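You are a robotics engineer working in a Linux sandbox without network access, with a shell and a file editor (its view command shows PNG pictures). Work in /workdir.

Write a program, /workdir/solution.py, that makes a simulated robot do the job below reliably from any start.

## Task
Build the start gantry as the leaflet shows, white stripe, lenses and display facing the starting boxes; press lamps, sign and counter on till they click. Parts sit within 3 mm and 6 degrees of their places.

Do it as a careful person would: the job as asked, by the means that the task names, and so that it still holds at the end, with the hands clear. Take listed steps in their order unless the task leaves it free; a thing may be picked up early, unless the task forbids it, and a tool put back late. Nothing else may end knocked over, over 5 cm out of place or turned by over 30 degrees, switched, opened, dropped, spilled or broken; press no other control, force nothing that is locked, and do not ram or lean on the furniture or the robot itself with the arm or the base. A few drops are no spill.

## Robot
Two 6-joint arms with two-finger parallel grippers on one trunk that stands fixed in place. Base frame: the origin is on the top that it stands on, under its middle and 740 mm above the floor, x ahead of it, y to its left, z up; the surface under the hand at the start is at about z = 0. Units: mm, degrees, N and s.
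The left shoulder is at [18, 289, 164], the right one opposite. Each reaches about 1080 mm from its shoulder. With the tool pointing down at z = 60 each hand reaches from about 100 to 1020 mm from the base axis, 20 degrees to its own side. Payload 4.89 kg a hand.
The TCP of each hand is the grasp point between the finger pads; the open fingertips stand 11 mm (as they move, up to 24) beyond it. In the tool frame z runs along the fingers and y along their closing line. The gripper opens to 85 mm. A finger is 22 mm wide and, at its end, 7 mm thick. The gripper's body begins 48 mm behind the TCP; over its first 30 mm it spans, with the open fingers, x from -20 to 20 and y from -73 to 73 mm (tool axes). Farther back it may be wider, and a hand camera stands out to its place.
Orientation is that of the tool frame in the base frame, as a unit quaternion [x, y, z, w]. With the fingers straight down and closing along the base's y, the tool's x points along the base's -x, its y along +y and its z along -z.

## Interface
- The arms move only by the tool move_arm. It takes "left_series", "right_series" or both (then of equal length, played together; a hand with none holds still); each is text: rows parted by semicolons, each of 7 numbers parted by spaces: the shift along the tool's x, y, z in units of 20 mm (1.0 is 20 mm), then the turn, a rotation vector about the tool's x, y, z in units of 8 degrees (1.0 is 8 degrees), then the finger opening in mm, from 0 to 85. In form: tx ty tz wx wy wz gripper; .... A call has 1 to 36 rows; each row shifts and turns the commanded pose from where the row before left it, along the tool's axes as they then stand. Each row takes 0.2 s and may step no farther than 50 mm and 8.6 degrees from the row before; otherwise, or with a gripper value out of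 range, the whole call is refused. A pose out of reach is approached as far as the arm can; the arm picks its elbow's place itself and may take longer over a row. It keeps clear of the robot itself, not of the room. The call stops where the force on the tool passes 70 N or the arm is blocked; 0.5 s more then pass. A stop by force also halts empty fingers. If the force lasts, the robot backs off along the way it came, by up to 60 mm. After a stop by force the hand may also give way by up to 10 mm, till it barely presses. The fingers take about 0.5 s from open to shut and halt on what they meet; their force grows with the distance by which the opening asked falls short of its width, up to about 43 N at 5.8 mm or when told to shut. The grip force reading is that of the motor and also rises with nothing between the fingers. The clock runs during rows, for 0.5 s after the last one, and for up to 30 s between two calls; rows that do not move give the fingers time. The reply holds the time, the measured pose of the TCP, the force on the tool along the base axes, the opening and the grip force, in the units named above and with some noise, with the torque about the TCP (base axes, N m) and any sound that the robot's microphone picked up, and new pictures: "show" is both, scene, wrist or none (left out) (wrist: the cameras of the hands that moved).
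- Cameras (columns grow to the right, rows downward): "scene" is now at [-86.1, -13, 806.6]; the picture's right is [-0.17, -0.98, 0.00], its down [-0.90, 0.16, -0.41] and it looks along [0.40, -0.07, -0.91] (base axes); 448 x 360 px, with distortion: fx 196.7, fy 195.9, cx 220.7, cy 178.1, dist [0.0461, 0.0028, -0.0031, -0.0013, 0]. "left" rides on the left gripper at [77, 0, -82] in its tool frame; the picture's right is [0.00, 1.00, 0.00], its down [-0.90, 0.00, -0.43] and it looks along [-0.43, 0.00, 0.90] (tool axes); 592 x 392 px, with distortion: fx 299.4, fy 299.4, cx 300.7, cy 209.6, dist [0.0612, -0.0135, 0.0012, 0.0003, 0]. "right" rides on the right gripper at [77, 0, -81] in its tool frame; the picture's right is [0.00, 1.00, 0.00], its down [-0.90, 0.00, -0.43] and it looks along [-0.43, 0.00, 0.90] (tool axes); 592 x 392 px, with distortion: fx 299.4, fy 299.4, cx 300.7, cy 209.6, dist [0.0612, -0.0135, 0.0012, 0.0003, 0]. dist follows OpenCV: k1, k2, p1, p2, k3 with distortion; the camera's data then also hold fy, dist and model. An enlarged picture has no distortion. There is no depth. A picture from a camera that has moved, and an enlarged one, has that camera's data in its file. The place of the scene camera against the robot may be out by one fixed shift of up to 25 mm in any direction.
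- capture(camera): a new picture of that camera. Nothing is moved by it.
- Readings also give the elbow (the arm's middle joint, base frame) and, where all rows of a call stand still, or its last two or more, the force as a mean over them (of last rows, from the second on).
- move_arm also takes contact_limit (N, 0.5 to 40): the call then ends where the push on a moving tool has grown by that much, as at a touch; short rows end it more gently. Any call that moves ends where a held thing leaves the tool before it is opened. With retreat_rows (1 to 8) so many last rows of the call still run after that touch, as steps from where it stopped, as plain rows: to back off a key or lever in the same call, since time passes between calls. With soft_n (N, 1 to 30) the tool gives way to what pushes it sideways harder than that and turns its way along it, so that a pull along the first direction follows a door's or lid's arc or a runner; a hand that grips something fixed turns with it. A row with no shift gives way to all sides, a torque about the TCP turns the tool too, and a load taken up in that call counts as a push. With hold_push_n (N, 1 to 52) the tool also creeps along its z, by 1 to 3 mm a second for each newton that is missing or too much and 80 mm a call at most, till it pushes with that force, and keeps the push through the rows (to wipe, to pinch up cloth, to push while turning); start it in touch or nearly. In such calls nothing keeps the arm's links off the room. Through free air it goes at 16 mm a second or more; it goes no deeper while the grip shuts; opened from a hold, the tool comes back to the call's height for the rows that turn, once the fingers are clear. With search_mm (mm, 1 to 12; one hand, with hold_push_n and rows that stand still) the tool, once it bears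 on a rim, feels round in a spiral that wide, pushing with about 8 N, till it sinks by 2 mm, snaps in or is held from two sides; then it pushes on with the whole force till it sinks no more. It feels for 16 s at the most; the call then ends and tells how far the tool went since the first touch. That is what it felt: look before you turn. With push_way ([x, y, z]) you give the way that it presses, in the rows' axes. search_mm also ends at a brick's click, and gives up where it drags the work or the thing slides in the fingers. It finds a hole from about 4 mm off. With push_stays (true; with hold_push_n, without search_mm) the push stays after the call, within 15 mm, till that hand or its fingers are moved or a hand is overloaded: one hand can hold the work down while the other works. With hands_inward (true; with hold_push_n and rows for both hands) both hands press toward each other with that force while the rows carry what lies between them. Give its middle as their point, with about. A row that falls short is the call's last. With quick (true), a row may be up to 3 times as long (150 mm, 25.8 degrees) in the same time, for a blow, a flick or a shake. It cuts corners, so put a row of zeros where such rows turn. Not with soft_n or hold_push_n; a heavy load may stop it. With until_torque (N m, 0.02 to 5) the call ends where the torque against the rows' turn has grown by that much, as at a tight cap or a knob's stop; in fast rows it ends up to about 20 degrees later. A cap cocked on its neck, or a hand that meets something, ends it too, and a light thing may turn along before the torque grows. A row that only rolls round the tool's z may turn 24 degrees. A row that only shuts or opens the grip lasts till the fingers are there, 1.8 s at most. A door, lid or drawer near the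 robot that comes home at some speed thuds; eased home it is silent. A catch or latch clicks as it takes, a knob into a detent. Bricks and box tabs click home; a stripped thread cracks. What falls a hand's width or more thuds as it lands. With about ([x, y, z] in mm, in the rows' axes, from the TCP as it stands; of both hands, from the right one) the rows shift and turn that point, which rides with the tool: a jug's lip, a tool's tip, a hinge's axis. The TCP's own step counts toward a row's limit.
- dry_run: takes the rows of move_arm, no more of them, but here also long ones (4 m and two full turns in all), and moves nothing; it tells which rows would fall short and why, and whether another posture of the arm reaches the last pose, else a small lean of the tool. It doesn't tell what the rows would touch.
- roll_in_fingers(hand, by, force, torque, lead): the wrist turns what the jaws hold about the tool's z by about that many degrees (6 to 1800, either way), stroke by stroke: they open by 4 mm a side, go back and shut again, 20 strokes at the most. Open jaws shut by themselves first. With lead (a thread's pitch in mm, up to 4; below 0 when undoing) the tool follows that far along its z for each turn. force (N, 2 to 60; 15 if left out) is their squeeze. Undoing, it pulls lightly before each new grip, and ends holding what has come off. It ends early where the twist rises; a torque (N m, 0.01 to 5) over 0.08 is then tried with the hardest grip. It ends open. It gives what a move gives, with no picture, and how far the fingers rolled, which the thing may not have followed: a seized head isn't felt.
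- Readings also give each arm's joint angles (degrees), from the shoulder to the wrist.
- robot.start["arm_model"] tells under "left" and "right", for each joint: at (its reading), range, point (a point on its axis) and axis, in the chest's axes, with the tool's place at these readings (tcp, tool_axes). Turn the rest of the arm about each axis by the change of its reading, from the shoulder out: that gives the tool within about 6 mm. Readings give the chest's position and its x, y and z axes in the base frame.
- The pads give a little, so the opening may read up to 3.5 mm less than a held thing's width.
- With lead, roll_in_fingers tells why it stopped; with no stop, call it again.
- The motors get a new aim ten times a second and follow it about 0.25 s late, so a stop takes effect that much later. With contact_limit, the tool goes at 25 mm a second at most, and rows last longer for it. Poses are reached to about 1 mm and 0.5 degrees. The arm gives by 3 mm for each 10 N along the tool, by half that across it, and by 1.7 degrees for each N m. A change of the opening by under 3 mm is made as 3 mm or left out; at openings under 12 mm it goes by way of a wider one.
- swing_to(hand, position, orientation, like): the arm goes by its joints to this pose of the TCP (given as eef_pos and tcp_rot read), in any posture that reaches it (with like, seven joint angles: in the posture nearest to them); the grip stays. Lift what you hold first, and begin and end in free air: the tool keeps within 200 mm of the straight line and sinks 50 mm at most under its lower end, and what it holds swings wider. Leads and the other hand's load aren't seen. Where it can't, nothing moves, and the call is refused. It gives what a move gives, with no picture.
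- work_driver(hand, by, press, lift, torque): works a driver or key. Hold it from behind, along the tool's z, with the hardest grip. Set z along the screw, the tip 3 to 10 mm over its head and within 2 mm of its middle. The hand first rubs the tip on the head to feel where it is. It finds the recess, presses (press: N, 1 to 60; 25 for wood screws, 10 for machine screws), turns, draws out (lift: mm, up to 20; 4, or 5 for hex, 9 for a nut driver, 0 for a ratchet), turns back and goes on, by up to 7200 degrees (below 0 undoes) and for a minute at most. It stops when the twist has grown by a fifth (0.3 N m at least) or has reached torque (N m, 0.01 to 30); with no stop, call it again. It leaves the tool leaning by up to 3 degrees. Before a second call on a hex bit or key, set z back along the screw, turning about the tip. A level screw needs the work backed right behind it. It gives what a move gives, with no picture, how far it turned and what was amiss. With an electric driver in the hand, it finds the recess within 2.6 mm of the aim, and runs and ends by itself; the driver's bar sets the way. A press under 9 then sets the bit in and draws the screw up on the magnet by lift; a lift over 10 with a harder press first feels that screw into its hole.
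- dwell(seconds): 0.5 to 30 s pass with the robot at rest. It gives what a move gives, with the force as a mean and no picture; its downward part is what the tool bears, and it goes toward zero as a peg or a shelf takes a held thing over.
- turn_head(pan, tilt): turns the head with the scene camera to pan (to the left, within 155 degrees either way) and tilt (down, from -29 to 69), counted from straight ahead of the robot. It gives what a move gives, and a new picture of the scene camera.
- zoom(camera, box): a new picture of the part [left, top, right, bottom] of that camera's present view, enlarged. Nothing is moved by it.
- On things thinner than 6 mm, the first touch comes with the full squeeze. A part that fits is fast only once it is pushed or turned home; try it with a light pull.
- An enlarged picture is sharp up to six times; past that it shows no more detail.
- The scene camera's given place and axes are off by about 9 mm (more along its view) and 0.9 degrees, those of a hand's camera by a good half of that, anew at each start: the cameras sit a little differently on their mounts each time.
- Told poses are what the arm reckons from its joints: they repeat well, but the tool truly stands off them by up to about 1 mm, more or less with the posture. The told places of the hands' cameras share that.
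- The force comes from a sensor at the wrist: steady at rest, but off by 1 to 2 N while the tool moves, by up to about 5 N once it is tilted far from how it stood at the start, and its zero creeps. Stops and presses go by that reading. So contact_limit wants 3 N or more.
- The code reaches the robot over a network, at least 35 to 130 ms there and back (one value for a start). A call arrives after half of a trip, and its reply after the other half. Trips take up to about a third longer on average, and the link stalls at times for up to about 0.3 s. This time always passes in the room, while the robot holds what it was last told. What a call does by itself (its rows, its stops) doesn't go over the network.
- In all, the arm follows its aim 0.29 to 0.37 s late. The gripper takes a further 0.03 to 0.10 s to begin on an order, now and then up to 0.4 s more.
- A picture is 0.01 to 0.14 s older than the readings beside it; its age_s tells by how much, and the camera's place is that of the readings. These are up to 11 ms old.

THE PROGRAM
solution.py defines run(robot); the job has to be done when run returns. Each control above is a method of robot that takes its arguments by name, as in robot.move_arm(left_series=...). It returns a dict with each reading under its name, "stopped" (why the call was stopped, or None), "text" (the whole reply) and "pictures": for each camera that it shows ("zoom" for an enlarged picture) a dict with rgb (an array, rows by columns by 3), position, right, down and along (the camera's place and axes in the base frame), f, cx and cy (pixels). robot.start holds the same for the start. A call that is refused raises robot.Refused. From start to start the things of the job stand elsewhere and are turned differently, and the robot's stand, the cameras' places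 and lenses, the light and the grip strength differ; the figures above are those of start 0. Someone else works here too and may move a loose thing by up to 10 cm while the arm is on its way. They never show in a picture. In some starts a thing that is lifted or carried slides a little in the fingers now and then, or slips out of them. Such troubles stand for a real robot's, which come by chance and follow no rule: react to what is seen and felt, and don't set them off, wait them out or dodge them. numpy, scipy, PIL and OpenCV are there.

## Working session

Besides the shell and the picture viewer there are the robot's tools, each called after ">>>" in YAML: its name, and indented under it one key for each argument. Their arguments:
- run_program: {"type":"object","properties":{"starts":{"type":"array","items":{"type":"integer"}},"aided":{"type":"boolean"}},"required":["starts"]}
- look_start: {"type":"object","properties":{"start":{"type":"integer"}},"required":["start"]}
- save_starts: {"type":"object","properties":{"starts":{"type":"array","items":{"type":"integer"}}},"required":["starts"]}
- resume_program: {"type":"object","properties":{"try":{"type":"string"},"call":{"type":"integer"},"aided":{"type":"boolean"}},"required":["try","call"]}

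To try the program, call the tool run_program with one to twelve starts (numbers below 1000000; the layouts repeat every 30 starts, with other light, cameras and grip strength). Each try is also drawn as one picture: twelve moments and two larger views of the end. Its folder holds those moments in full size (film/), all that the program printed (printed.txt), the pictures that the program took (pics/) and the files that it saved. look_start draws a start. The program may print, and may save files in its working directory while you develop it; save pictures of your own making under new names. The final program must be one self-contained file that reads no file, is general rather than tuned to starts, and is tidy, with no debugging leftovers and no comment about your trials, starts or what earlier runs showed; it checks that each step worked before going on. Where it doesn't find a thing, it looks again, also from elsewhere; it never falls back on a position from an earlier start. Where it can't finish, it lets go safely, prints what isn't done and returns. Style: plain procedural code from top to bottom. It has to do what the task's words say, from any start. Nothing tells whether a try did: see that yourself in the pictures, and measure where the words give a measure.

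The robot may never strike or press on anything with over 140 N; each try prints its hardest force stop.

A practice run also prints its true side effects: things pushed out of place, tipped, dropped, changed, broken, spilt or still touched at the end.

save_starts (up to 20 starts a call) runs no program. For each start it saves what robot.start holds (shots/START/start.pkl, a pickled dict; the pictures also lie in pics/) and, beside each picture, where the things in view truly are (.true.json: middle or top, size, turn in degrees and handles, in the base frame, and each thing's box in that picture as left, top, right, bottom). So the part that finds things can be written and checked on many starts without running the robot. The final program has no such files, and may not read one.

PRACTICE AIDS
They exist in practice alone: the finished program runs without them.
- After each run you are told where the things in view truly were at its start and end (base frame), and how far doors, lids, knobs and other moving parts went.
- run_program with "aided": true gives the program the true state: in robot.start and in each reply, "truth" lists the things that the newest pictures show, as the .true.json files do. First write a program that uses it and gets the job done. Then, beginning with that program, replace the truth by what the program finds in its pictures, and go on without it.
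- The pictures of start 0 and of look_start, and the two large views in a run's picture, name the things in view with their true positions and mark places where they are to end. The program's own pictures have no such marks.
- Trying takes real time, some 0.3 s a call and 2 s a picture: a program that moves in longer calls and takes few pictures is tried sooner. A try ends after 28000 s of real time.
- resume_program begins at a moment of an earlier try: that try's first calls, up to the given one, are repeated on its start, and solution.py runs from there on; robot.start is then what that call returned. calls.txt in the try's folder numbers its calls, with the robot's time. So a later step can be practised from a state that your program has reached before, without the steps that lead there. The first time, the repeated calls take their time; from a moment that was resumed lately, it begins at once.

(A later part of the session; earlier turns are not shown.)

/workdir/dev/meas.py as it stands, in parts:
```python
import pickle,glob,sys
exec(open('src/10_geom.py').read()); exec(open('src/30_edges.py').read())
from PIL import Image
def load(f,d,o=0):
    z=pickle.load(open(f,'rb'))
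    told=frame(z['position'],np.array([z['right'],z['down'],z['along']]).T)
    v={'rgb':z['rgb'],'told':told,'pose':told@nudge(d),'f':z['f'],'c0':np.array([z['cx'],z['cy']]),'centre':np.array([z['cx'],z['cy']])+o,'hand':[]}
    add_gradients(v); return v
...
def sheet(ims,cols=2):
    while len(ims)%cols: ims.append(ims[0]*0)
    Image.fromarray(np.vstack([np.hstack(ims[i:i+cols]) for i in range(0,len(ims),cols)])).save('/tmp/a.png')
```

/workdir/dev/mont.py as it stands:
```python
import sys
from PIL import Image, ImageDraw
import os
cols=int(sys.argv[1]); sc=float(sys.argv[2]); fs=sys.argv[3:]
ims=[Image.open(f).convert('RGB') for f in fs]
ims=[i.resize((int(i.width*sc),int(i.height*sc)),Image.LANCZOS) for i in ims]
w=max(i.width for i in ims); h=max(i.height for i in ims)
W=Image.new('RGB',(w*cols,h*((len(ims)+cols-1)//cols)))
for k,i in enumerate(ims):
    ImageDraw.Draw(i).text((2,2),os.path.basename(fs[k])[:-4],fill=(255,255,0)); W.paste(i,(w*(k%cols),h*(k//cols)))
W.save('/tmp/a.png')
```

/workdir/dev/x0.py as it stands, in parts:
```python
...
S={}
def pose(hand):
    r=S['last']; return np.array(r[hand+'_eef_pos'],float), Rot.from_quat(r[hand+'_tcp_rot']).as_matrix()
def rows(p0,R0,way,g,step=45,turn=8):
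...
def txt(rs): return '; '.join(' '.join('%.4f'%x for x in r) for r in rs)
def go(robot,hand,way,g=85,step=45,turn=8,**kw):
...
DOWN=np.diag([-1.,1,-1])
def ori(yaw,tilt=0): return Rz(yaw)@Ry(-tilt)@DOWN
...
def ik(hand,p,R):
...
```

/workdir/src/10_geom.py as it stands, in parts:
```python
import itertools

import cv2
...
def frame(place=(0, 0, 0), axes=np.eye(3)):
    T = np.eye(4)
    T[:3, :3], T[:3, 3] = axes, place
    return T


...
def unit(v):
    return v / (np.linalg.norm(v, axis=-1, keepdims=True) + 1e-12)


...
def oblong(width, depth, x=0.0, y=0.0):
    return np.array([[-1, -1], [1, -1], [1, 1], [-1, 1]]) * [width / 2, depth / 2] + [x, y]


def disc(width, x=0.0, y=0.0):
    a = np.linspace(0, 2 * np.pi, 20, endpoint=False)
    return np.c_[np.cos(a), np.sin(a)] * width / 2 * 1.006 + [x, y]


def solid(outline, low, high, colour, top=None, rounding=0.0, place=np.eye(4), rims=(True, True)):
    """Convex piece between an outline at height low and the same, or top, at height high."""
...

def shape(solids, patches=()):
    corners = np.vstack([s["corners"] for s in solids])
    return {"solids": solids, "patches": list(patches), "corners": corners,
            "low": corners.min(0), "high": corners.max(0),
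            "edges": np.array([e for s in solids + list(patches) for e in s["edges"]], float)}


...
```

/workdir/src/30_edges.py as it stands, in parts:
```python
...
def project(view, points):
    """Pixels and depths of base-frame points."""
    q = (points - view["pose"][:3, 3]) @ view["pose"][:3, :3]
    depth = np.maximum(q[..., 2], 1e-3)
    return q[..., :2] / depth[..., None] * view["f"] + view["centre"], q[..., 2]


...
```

```bash
cd /workdir/runs/007_start0; python3 - <<'E'
import re
t=open('printed.txt').read()
t=re.sub(r"\"right joints allow[^\"]*\",? ?","",t); t=re.sub(r"\['stopped', 'text'.*","",t); t=re.sub(r"   TEXT \[\] *\n","",t); t=re.sub(r"the commanded pose now.*","",t)
L=t.split('\n')
print('\n'.join(l[:170] for l in L[:18]+[l for l in L[18:] if not l.startswith('right at') or ' 4' in l.split('w ')[-1][3:7]]))
E
```

```text
left at [450.5 350.1 299.5] err [ 0.5  0.1 -0.5] [-0.11  0.11  0.  ] F [-0.4, -0.6, 0.9] w 85.3 0.0 1.9
right at [ 400.  -200.6  200.4] err [ 0.  -0.6  0.4] [-0.23  0.11  0.  ] F [0.5, 0.5, 0.5] w 85.3 0.1 3.7
[399.9, -200.5, 200.5] [0.0, 1.0, 0.0, 0.0]
[399.9, -200.5, 200.4] [0.0, 1.0, 0.0, 0.0]
[399.9, -200.5, 200.4] [0.0, 1.0, 0.0, 0.0]
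[399.9, -200.5, 200.4] [0.0, 1.0, 0.0, 0.0]
[399.9, -200.5, 200.4] [0.0, 1.0, 0.0, 0.0]
dwell [399.9, -200.5, 200.4] [0.0, 1.0, 0.0, 0.0] [0.3, 0.3, 0.7]
dwell [399.9, -200.5, 200.4] [0.0, 1.0, 0.0, 0.0] [0.4, 0.5, 0.7]
dwell [399.9, -200.5, 200.4] [0.0, 1.0, 0.0, 0.0] [0.5, 0.3, 0.6]
[399.9, -200.5, 200.4] [0.0, 1.0, 0.0, 0.0]
[399.9, -200.5, 200.4] [0.0, 1.0, 0.0, 0.0]
[398.8, -200.2, 200.3] [0.0, 1.0, 0.0, 0.0]
[398.8, -200.2, 200.3] [0.0, 1.0, 0.0, 0.0]
[398.8, -200.2, 200.3] [0.0, 1.0, 0.0, 0.0]
barrier
right at [ 469.8 -167.9   81.5] err [-0.8 -0.2  0. ] [0.13 0.19 0.05] F [0.4, -0.6, 0.4] w 28.0 0.0 20.2
right at [ 470.7 -167.2   41.5] err [0.1 0.5 0. ] [-0.23 -0.12  0.05] F [0.5, 0.1, 0.6] w 28.0 0.2 21.8
right at [ 470.7 -167.2   41.5] err [0.1 0.5 0. ] [-0.23 -0.12  0.05] F [0.6, -0.1, 0.7] w 12.0 42.7 23.4
right at [ 469.6 -168.5  190.1] err [-1.  -0.8  0.1] [0.2  0.28 0.05] F [0.5, -0.3, -0.7] w 12.0 42.9 25.4
right at [ 364.9 -272.    66.7] err [-0.5  1.  -0.8] [ 0.23 -0.11 -0.11] F [-0.1, 0.3, 0.0] w 12.0 42.6 29.0
right at [ 365.6 -273.2   67. ] err [ 0.2 -0.2  0.5] [ 0.23 -0.11 -0.11] F [0.8, 0.3, 0.2] w 12.0 42.6 30.0
STOP stopped in row 5 (right hand): the force on the tool changed by as much as was asked; 
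right at [ 365.1 -273.3   58.5] err [-0.3 -0.3  9. ] [ 0.11 -0.11 -0.11] F [-0.7, -0.1, -0.7] w 12.0 42.5 31.6
   TEXT ["stopped in row 5 (right hand): the force on the tool changed by as much as was asked; 
   above seat 5.00428337716189
[('striped barrier', [587.0, 94.0, 15.0], -142.0, 0), ('striped barrier', [365.0, -273.0, 29.0], 90.0, 0), ('start plate', [365.0, -175.0, 19.0], -90.0, 0)]
tyre
right at [435.4  17.6  38. ] err [-0.2   0.1   0.02] [-0.11  0.23 -0.11] F [0.3, 0.1, 0.0] w 26.0 42.9 40.6
right at [436.7  17.  190.1] err [ 1.1 -0.5  0.1] [ 0.11 -0.11 -0.11] F [-0.3, -0.2, -0.9] w 26.0 42.7 42.8
right at [331.  -47.1  76. ] err [ 0.1  -0.1   0.02] [-0.11  0.    0.46] F [-0.2, -0.3, 0.3] w 26.0 42.8 45.4
right at [331.1 -47.1  74.9] err [ 0.2  -0.1  -0.08] [-0.11  0.   -0.11] F [-0.1, -0.5, 0.3] w 26.0 42.9 46.4
STOP stopped in row 6 (right hand): the force on the tool changed by as much as was asked; 
right at [330.4 -46.4  66.3] err [-0.5   0.6  20.32] [-0.11  0.   -0.11] F [0.3, -0.1, 1.2] w 26.0 42.8 48.2
   TEXT ["stopped in row 6 (right hand): the force on the tool changed by as much as was asked; 
   above seat 16.320638676851694
[('tyre stack', [329.0, -47.0, 29.0], -162.0, 0), ('tyre stack', [457.0, -297.0, 17.0], 177.0, 0), ('start plate', [365.0, -175.0, 19.0], -90.0, 0)]
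tower
right at [391.8  98.4 124.8] err [-0.2  -0.1   0.69] [-0.25  0.07  0.43] F [0.3, -0.6, 3.2] w 23.9 43.1 56.6
right at [392.4  98.2 229.3] err [ 0.4 -0.3 -0.7] [-0.25  0.07 -0.13] F [-0.2, 0.2, -0.3] w 23.9 43.2 58.4
right at [392.4 -45.  163.4] err [-1.    0.5  -0.71] [ 0.23  0.   -0.11] F [0.3, 0.1, 0.0] w 23.9 43.1 60.8
right at [394.3 -45.3 163.1] err [ 0.9   0.2  -0.01] [ 0.23 -0.11 -0.11] F [0.9, -0.1, -0.3] w 23.9 43.3 61.8
STOP stopped in row 6 (right hand): the force on the tool changed by as much as was asked; 
right at [393.4 -46.1 154.2] err [ 0.   -0.6  22.09] [-0.34 -0.11 -0.11] F [-0.4, -1.4, -0.6] w 23.9 42.9 63.6
   TEXT ["stopped in row 6 (right hand): the force on the tool changed by as much as was asked; 
   above seat 18.093750343822194
[('lattice tower', [393.0, -47.0, 82.0], -90.0, 0), ('lattice tower', [482.0, -373.0, 70.0], -118.0, 0), ('start plate', [365.0, -175.0, 19.0], -90.0, 0)]
right at [ 482.4 -373.3  123.6] err [ 0.4  -0.3  -0.51] [ 0.14  0.08 -0.24] F [0.4, 0.1, 0.5] w 23.9 42.3 72.2
right at [ 482.6 -373.5  230.9] err [ 0.6 -0.5  0.9] [-0.08 -0.33  0.34] F [0.0, 0.1, -0.3] w 23.9 42.7 73.9
right at [ 393.2 -302.4  163.1] err [-0.2   0.6  -1.01] [ 0.    0.11 -0.11] F [0.7, -0.2, 0.1] w 23.9 42.8 76.1
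right at [ 393.4 -303.4  163.4] err [ 0.   -0.4   0.29] [ 0.    0.11 -0.11] F [0.6, -0.2, 0.0] w 23.9 42.4 77.1
STOP stopped in row 11 (right hand): the force on the tool changed by as much as was asked; 
right at [ 393.1 -303.3  135.7] err [-0.3  -0.3   3.59] [ 0.   -0.11 -0.11] F [-0.7, 0.0, 1.1] w 23.9 42.5 80.4
   TEXT ["stopped in row 11 (right hand): the force on the tool changed by as much as was asked; 
   above seat -0.4062496561778062
[('lattice tower', [393.0, -47.0, 82.0], -90.0, 0), ('lattice tower', [393.0, -303.0, 82.0], -90.0, 0), ('start plate', [365.0, -175.0, 19.0], -90.0, 0)]
beam
   TEXT ["right hand out of reach, approached as far as the arm can: row 4 (row 4: the arm would meet the robot's body; short by 9.0 mm and 0.0 degrees)", ] 
right at [ 156.5 -200.2   38.1] err [0.6  0.4  8.99] [ 0.07 -0.14 -0.23] F [0.8, 0.3, 0.8] w 23.9 43.0 89.6
   TEXT ["right hand out of reach, approached as far as the arm can: row 1 (row 1: the arm would meet the robot's body; short by 9.0 mm and 0.0 degrees)", ] 
right at [ 155.1 -200.1  230.2] err [-0.8  0.5  0.2] [-0.22  0.07  0.24] F [0.3, 0.7, -1.1] w 23.9 43.6 92.0
right at [ 393.6 -174.7  184.2] err [0.2  0.3  0.09] [0.24 0.08 0.16] F [0.5, -0.1, 0.5] w 23.9 42.3 94.8
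right at [ 393.4 -174.6  183. ] err [ 0.    0.4  -0.11] [-0.16 -0.   -0.16] F [0.4, -0.1, -0.2] w 23.9 42.6 95.8
STOP stopped in row 7 (right hand): the force on the tool changed by as much as was asked; 
right at [ 393.8 -174.7  170.8] err [ 0.4   0.3  12.69] [-0.24 -0.57 -0.  ] F [0.1, -0.7, 1.1] w 23.9 42.6 97.9
   TEXT ["stopped in row 7 (right hand): the force on the tool changed by as much as was asked; 
   above seat 8.693750343822217
[('blue gantry beam', [393.0, -175.0, 148.0], -90.0, 0), ('start plate', [365.0, -175.0, 19.0], -90.0, 0)]
lamp
right at [239.8 -19.5  31.1] err [-0.14  0.18  0.22] [-0.04  0.1  -0.1 ] F [-0.2, -0.8, 1.6] w 23.9 42.7 106.7
right at [240.9 -19.5  90.7] err [ 0.96  0.18 -0.18] [-0.04  0.1  -0.1 ] F [-0.5, -0.6, 1.5] w 23.9 43.1 108.1
[[ 0.03487824  0.99756405  0.06041088]
 [ 0.49878203 -0.06975647  0.86391581]
 [ 0.8660254   0.         -0.5       ]]
```

```bash
cd /workdir; cat dev/x0.py > solution.py; cat >> solution.py <<'E'
def run(robot):
    S['last']=robot.start
    H='right'
    go(robot,'left',[([350,450,350],DOWN)])
    go(robot,H,[([380,-100,300],DOWN),([380,-100,300],ori(90)),([380,-100,300],ori(160,30))])
    Image.fromarray(robot.capture(camera=H)['pictures'][H]['rgb']).save('mast0.png')
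    go(robot,H,[([380,-100,300],ori(90)),([150,-200,300],ori(90,30))])
    z=robot.capture(camera=H)['pictures'][H]; Image.fromarray(z['rgb']).save('mast1.png'); pickle.dump(z,open('mast1.pkl','wb'))
    go(robot,H,[([380,-250,300],ori(30))])
    rng=np.random.default_rng(0); out=[]; t=time.time()
    p0,R0=pose(H)
    while len(out)<900:
        if len(out)%3:
            a=rng.uniform(-80,100); d=rng.uniform(100,280); p=np.array([60+d*np.cos(np.radians(a)),-420+d*np.sin(np.radians(a)),rng.uniform(20,100)])
        else: p=np.array([rng.uniform(-20,160),rng.uniform(-200,160),rng.uniform(20,100)])
        tl=rng.choice([0,rng.uniform(-45,45)]); yaw=rng.uniform(-120,160); R=ori(yaw,tl)
        q=ik(H,p,R)
        if q is None or abs(q[6])>165 or abs(q[0]-yaw)>165 or q[3]>163: continue
        v=p[:2]-[60,-420]; v=v/np.linalg.norm(v)*max(380,np.linalg.norm(v)+100)
        way=[(np.array([60+v[0],-420+v[1],250.]),ori((30+yaw)/2)),(np.array([60+v[0],-420+v[1],p[2]+30]),R),(p,R)]
        rs=rows(p0,R0,way,40,step=2000,turn=200)
        r=robot.dry_run(right_series=txt(rs)); out.append((p,R,r['text']))
    print(time.time()-t); pickle.dump(out,open('dry.pkl','wb'))
E
```

```text
(no output)
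```

>>> run_program:
  starts: [0]
  aided: true

```text
start 0: the program ran to its end; ended at 123 s after 906 calls; force stops 0; side effects: none; picture: runs/008_start0/film.png
truly, at the start (base frame, mm): striped barrier middle [587.0, 94.0, 15.0], turned -142.0 degrees; tyre stack middle [435.0, 18.0, 17.0], turned -164.0 degrees; lattice tower middle [392.0, 99.0, 70.0], turned -69.0 degrees; striped barrier middle [470.0, -168.0, 17.0], turned 19.0 degrees; tyre stack middle [457.0, -297.0, 17.0], turned 177.0 degrees; lattice tower middle [482.0, -373.0, 70.0], turned -118.0 degrees; blue gantry beam middle [156.0, -200.0, 15.0], turned -37.0 degrees; red start lamp middle [233.0, 66.0, 13.0], turned -54.0 degrees; yellow start lamp middle [239.0, -32.0, 13.0], turned -4.0 degrees; green start lamp middle [474.0, -84.0, 13.0], turned -170.0 degrees; chequered sign middle [402.0, -395.0, 8.0], turned -96.0 degrees; purple lap counter middle [475.0, -440.0, 11.0], turned -170.0 degrees; gantry leaflet middle [664.0, -184.0, 133.0], turned -91.0 degrees; teal body shell middle [359.0, 290.0, 24.0], turned -93.0 degrees; start plate middle [365.0, -175.0, 19.0], turned -90.0 degrees; red top deck middle [445.0, 400.0, 14.0], turned -90.0 degrees
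truly, at the end (base frame, mm): striped barrier middle [587.0, 94.0, 15.0], turned -142.0 degrees; tyre stack middle [435.0, 18.0, 17.0], turned -164.0 degrees; lattice tower middle [392.0, 99.0, 70.0], turned -69.0 degrees; striped barrier middle [470.0, -168.0, 17.0], turned 19.0 degrees; tyre stack middle [457.0, -297.0, 17.0], turned 177.0 degrees; lattice tower middle [482.0, -373.0, 70.0], turned -118.0 degrees; blue gantry beam middle [156.0, -200.0, 15.0], turned -37.0 degrees; red start lamp middle [233.0, 66.0, 13.0], turned -54.0 degrees; yellow start lamp middle [239.0, -32.0, 13.0], turned -4.0 degrees; green start lamp middle [474.0, -84.0, 13.0], turned -170.0 degrees; chequered sign middle [402.0, -395.0, 8.0], turned -96.0 degrees; purple lap counter middle [475.0, -440.0, 11.0], turned -170.0 degrees; kit chassis middle [356.0, 525.0, 70.0], turned -90.0 degrees; start plate middle [365.0, -175.0, 19.0], turned -90.0 degrees; white-spoked kit wheel middle [313.0, 400.0, 19.0], turned 180.0 degrees; red top deck middle [445.0, 400.0, 14.0], turned -90.0 degrees
left at [350.4 449.7 349.9] err [ 0.4 -0.3 -0.1] [-0.11  0.23  0.  ] F [-0.5, -0.1, 0.8] w 85.3 0.0 2.6
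right at [ 380.1 -100.3  300.2] err [ 0.1 -0.3  0.2] [-0.2   0.06  0.13] F [-1.2, 0.7, 0.5] w 85.3 0.1 9.1
right at [ 150.5 -199.7  300.8] err [0.5 0.3 0.8] [-0.14 -0.34  0.12] F [0.0, 1.1, -0.9] w 85.3 0.1 14.1
right at [ 379.7 -250.8  299.6] err [-0.3 -0.8 -0.4] [ 0.28 -0.16 -0.34] F [-0.4, -0.1, 0.1] w 85.3 0.0 17.0
203.25326681137085
```

```bash
cd /workdir/runs/008_start0; python3 ../../dev/mont.py 2 1.2 mast0.png mast1.png; python3 - <<'E'
import pickle,re,collections
D=pickle.load(open('dry.pkl','rb'))
c=collections.Counter(re.sub(r'[\d.]+ mm and [\d.]+','#',t)[:200] for p,R,t in D)
for k,v in c.most_common(12): print(v,k)
E
```

```text
371 every row is in reach
43 right hand would fall short: row 1, 2, 3 (row 1: the arm would meet the other arm; short by # degrees; no clear posture reaches the last pose from here)
36 right hand would fall short: row 1, 2, 3 (row 1: the arm would meet the other arm; short by # degrees; another posture of the arm reaches the last pose)
35 right hand would fall short: row 1, 2, 3 (row 1: the arm would meet the robot's body; short by # degrees; another posture of the arm reaches the last pose)
22 right hand would fall short: row 2, 3 (row 2: the arm would meet the robot's body; short by # degrees; another posture of the arm reaches the last pose)
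18 right hand would fall short: row 3 (row 3: the arm would meet the robot's body; short by # degrees; no clear posture reaches the last pose from here)
13 right hand would fall short: row 1, 2, 3 (row 1: the arm would meet the robot's body; short by # degrees; no clear posture reaches the last pose from here)
8 right hand would fall short: row 2, 3 (row 2: the arm would meet the other arm; short by # degrees; another posture of the arm reaches the last pose)
8 right hand would fall short: row 2 (row 2: the arm would meet the robot's body; short by # degrees; another posture of the arm reaches the last pose)
6 right hand would fall short: row 3 (row 3: the arm would meet the robot's body; short by # degrees; no clear posture reaches the last pose from here; it does with the tool turned by [-1.0, 15.0, 0.0] 
6 right hand would fall short: row 3 (row 3: the arm would meet the robot's body; short by # degrees; no clear posture reaches the last pose from here; it does with the tool turned by [-15.0, 2.0, 0.0] 
5 right hand would fall short: row 3 (row 3: the arm would meet the robot's body; short by # degrees; no clear posture reaches the last pose from here; it does with the tool turned by [-14.0, -5.0, 0.0]
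```

View /tmp/a.png

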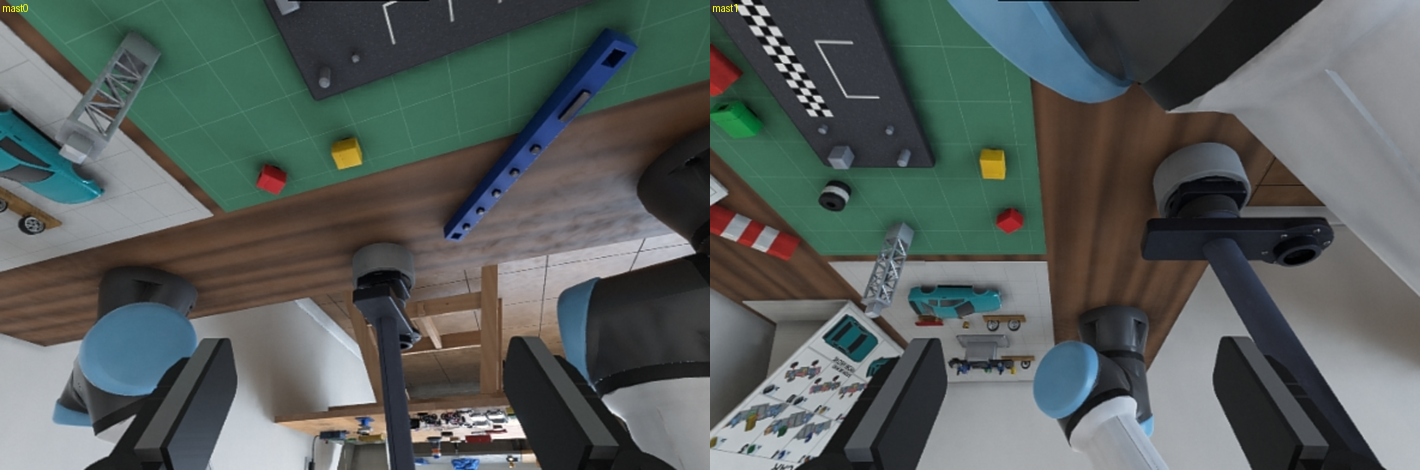

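```bash
cd /workdir; cat > src/40_arm.py <<'E'


# ---------------------------------------------------------------- the robot's own shape

DOWN = np.diag([-1.0, 1.0, -1.0])
SIDE = {"left": -1, "right": 1}
LENS = frame([77, 0, -82], np.array([[0, 1, 0], [-0.902, 0, -0.431], [-0.431, 0, 0.902]]).T)
MAST = [([0, 0, 0], [0, 0, 15], 52), ([-80, 0, 125], [45, 0, 125], 32), ([0, 0, 20], [0, 0, 130], 32),
        ([0, 0, 130], [-90, 0, 800], 25)]


def fingertip(opening):
    """How far the fingertips stand beyond the TCP at this opening."""
    return np.sqrt(57.2 ** 2 - (opening / 2 - 5.3) ** 2) - 32.7


@functools.cache
def gripper(opening):
    """Shape of the hand in the tool frame, with points spread over its skin."""
    tip, half = fingertip(opening), opening / 2
    wide = max(half + 31, 67)
    solids = [solid(oblong(40, 84), -105, -48, "black"), solid(disc(78)[::2], -200, -104, "black"),
              solid(oblong(26, 36, -41), -122, -83, "black"), solid(oblong(66, 28, 68), -122, -86, "black")]
    for s in (-1, 1):
        solids += [solid(oblong(22, 7, 0, s * (half + 3.5)), tip - 38, tip, "black"),
                   solid(oblong(17, 6, 0, s * (half + 10)), tip - 38, tip - 6, "black"),
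                   solid(oblong(38, wide - 8, 0, s * (wide + 8) / 2), tip - 96, tip - 38, "black",
                         top=oblong(32, 30, 0, s * (half + 15)))]
    model = shape(solids)
    model["skin"] = skin_points(solids, 12)
    return model


def arm_pose(hand, tools):
    """Joint angles, leeway (degrees) and links (capsules) of an arm with its elbow up, for tool frames."""
    s, z, up = SIDE[hand], tools[:, :3, 2], np.array([0, 0, 1.0])
    foot = np.array([60, -420 * s, 0.0]) + 0 * z
    wrist = tools[:, :3, 3] - 242 * z
    out = wrist - foot
    radius = np.sqrt(np.maximum(out[:, 0] ** 2 + out[:, 1] ** 2 - 134 ** 2, 1))
    heading = np.arctan2(out[:, 1], out[:, 0]) - np.arctan2(s * 134, radius)
    ahead = np.c_[np.cos(heading), np.sin(heading), 0 * heading]
    left = np.c_[-np.sin(heading), np.cos(heading), 0 * heading]
    link = unit(np.cross(z, left))
    x, h = radius - 100 * (link * ahead).sum(1), wrist[:, 2] - 100 * link[:, 2] - 164
    bend = np.arccos(np.clip((x * x + h * h - 425 ** 2 - 392 ** 2) / (2 * 425 * 392), -1, 1))
    lean = np.arctan2(x, h) - np.arctan2(392 * np.sin(bend), 425 + 392 * np.cos(bend))
    roll = np.arctan2((tools[:, :3, 1] * link).sum(1), (tools[:, :3, 1] * np.cross(link, z)).sum(1))
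    joints = np.degrees(np.c_[heading, lean, bend, lean + bend + np.arctan2(link[:, 2], (link * ahead).sum(1)),
                              np.arccos(np.clip((z * left).sum(1), -1, 1)), roll])
    leeway = np.minimum(joints - [-150, -75, 14, -55, 18, -171], [150, 105, 160, 260, 162, 171] - joints).min(1)
    leeway = np.minimum(leeway, (radius - 90) / 3)
    side, shoulder = s * left, foot + 164 * up
    elbow = shoulder + 425 * (np.sin(lean)[:, None] * ahead + np.cos(lean)[:, None] * up)
    second = wrist - 100 * link
    first = second - 127 * side
    links = [(foot + 10 * up, foot + 40 * up, 76), (foot + 64 * up, foot + 180 * up, 60),
             (shoulder + 38 * side, shoulder + 150 * side, 60), (shoulder + 138 * side, elbow + 138 * side, 52),
             (elbow + 27 * side, elbow + 147 * side, 57), (elbow + 7 * side, first, 40),
             (first - 20 * side, second - 7 * side, 42), (second - 10 * link, wrist + 10 * link, 42),
             (wrist - 20 * z, wrist + 70 * z, 42)]
    return joints, leeway, links


def capsule_gap(points, a, b, radius):
    """Distances of points (poses, points, 3) from a capsule, which may differ from pose to pose."""
    a, b = np.reshape(a, (-1, 1, 3)), np.reshape(b, (-1, 1, 3))
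    share = np.clip(((points - a) * (b - a)).sum(2) / ((b - a) ** 2).sum(2), 0, 1)
    return np.linalg.norm(points - a - share[..., None] * (b - a), axis=2) - radius


def link_balls(links):
    """Centres and radii of balls that fill these links."""
    centres, radii = [], []
    for a, b, radius in links:
        count = int(np.linalg.norm(a[0] - b[0]) / 35) + 2
        centres.append(a[:, None] + np.linspace(0, 1, count)[:, None] * (b - a)[:, None])
        radii += [radius] * count
    return np.concatenate(centres, 1), np.array(radii)
E
python3 - <<'E'
s=open('src/10_geom.py').read()
s=s.replace("import itertools\n","import functools\nimport itertools\n")
s=s.replace('''def shape(solids''','''def skin_points(solids, spacing):
    """Points along the edges and over the side faces of solids."""
    points = []
    for s in solids:
        for face in s["faces"]:
            if len(face) == 4:
                a, b, c, d = s["corners"][face]
                u, v = (np.linspace(0, 1, int(np.linalg.norm(e) / spacing) + 2) for e in (b - a, d - a))
                u, v = u[:, None, None], v[None, :, None]
                points.append(((1 - v) * (a + u * (b - a)) + v * (d + u * (c - d))).reshape(-1, 3))
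    return np.unique(np.vstack(points).round(2), axis=0)


def shape(solids''')
open('src/10_geom.py','w').write(s)
E
cat > /tmp/d.py <<'E'
exec(open('src/10_geom.py').read()); exec(open('src/40_arm.py').read())
import pickle,re
D=pickle.load(open('runs/008_start0/dry.pkl','rb'))
lab=[];T=[]
for p,R,t in D:
    m=re.search(r'fall short: row ([\d, ]+) \(row (\d): ([^;]*)',t)
    if not m or '3' not in m.group(1): l=1
    elif m.group(1)=='3' and 'other arm' not in t: l=0
    else: continue
    lab.append(l); T.append(frame(p,R))
T=np.array(T); lab=np.array(lab); print(len(lab),lab.sum(),len(gripper(40)['skin']))
j,lee,L=arm_pose('right',T)
G=np.einsum('nij,kj->nki',T[:,:3,:3],gripper(40)['skin'])+T[:,None,:3,3]
B,r=link_balls(L[6:])
F={}
for i in range(4): F[f'g{i}']=capsule_gap(G,*L[i]).min(1); F[f'w{i}']=(capsule_gap(B,*L[i])-r).min(1)
F['g5']=capsule_gap(G,*L[5]).min(1)
B,r=link_balls(L[5:])
for i,c in enumerate(MAST): F[f'gm{i}']=capsule_gap(G,*c).min(1); F[f'wm{i}']=(capsule_gap(B,*c)-r).min(1)
for k,v in F.items(): print(k,np.round(np.sort(v[lab==1])[:6]))
A=np.array(list(F.values())); m=A.min(0); K=np.array(list(F))[A.argmin(0)]
for i in np.argsort(-m*(lab==0))[:28]: print(K[i],round(m[i]),T[i,:3,3].round(),round(lee[i]),end=' | ')
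print(np.histogram(m[lab==1],[-99,-10,0,5,10,15,20,25,30,40,999])[0],np.histogram(m[lab==0],[-99,-10,0,5,10,15,20,25,30,40,999])[0])
E
python3 /tmp/d.py
```

```text
661 389 1082
g0 [19. 25. 35. 37. 38. 51.]
w0 [114. 117. 125. 127. 132. 134.]
g1 [15. 22. 24. 36. 39. 41.]
w1 [37. 38. 38. 39. 39. 39.]
g2 [-4.  4. 10. 12. 14. 15.]
w2 [41. 41. 42. 43. 43. 43.]
g3 [22. 29. 29. 30. 32. 32.]
w3 [35. 36. 37. 37. 37. 37.]
g5 [18. 21. 28. 31. 33. 36.]
gm0 [-5. 22. 25. 27. 29. 30.]
wm0 [110. 110. 117. 118. 124. 125.]
gm1 [-31. -29. -28. -27. -21. -19.]
wm1 [14. 18. 24. 25. 32. 33.]
gm2 [-22.  -5.  -1.  -0.   0.   6.]
wm2 [33. 44. 48. 52. 52. 55.]
gm3 [-19. -15.  -0.   2.   5.   7.]
wm3 [-25.  -2.   4.  15.  22.  24.]
wm3 48 [ 146. -181.   87.] 9 | g0 37 [ 109. -270.   32.] 3 | w1 37 [ 305. -339.   73.] 1 | w3 36 [ 284. -332.   35.] 1 | w1 36 [ 272. -418.   59.] 1 | g2 35 [ 268. -354.   56.] 1 | w3 35 [ 150. -200.   36.] 1 | w3 34 [ 254. -271.   28.] 1 | w1 33 [ 266. -458.   73.] 0 | w1 32 [ 129. -209.   50.] 0 | g2 32 [ 261. -444.   62.] 1 | w1 32 [ 105. -285.   30.] 0 | w3 31 [ 168. -632.   30.] 0 | w3 31 [ 186. -223.   34.] 0 | w3 29 [ 152. -211.   36.] 0 | w1 29 [ 120. -198.   80.] 0 | w3 29 [ 241. -572.   29.] 0 | w1 29 [ 277. -406.   47.] 0 | w3 28 [ 237. -571.   32.] 0 | w3 28 [ 274. -514.   31.] -1 | g2 27 [ 240. -338.   62.] 0 | w3 27 [  72. -188.   30.] -1 | w3 27 [ 231. -256.   26.] -1 | w3 26 [ 104. -657.   21.] -1 | w1 26 [ 265. -424.   52.] -1 | w1 26 [ 236. -440.   46.] -1 | w1 26 [ 259. -396.   55.] -1 | g2 25 [ 177. -223.   77.] 11 | [ 15  11   5   7   4  10  15  10  41 271] [123  19  12  20  31  20  18  15  13   1]
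```

```bash
cd /workdir; ls runs/008_start0/pics; cat > /tmp/d2.py <<'E'
exec(open('dev/meas.py').read()); exec(open('src/40_arm.py').read())
import json
ims=[]
c=np.load('/tmp/cal.npy')
for f in sorted(glob.glob('runs/008_start0/pics/00[1-9]*right.json')):
    z=json.load(open(f)); z['rgb']=np.array(Image.open(f[:-4]+'png'))[...,:3]
    z['rgb']=cv2.undistort(z['rgb'],np.array([[z['f'],0,z['cx']],[0,z['f'],z['cy']],[0,0,1]]),np.array(z['dist']))
    pickle.dump(z,open('/tmp/z.pkl','wb')); v=load('/tmp/z.pkl',c[:6],-.5)
    im=cv2.resize((255*(v['rgb']/255)**.6).astype(np.uint8),None,fx=2,fy=2,interpolation=cv2.INTER_CUBIC)
    def line(P,col):
        cv2.polylines(im,[(project(v,np.array(P,float))[0]*2).astype(np.int32)],True,col,1)
    line(np.c_[disc(90),np.zeros(20)],(255,0,0)); line(np.c_[disc(90),np.zeros(20)+40],(255,0,0))
    line(np.c_[oblong(140,40,-25),np.zeros(4)+100],(255,255,0)); line([[0,0,100],[-86,0,800]],(0,255,255))
    line(np.c_[disc(150,60,-420),np.zeros(20)],(255,0,0))
    ims.append(im[200:,500:])
sheet(ims)
E
python3 /tmp/d2.py
```

```text
000_left.json
000_left.png
000_right.json
000_right.png
000_scene.json
000_scene.png
004_right.json
004_right.png
006_right.json
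006_right.png
```

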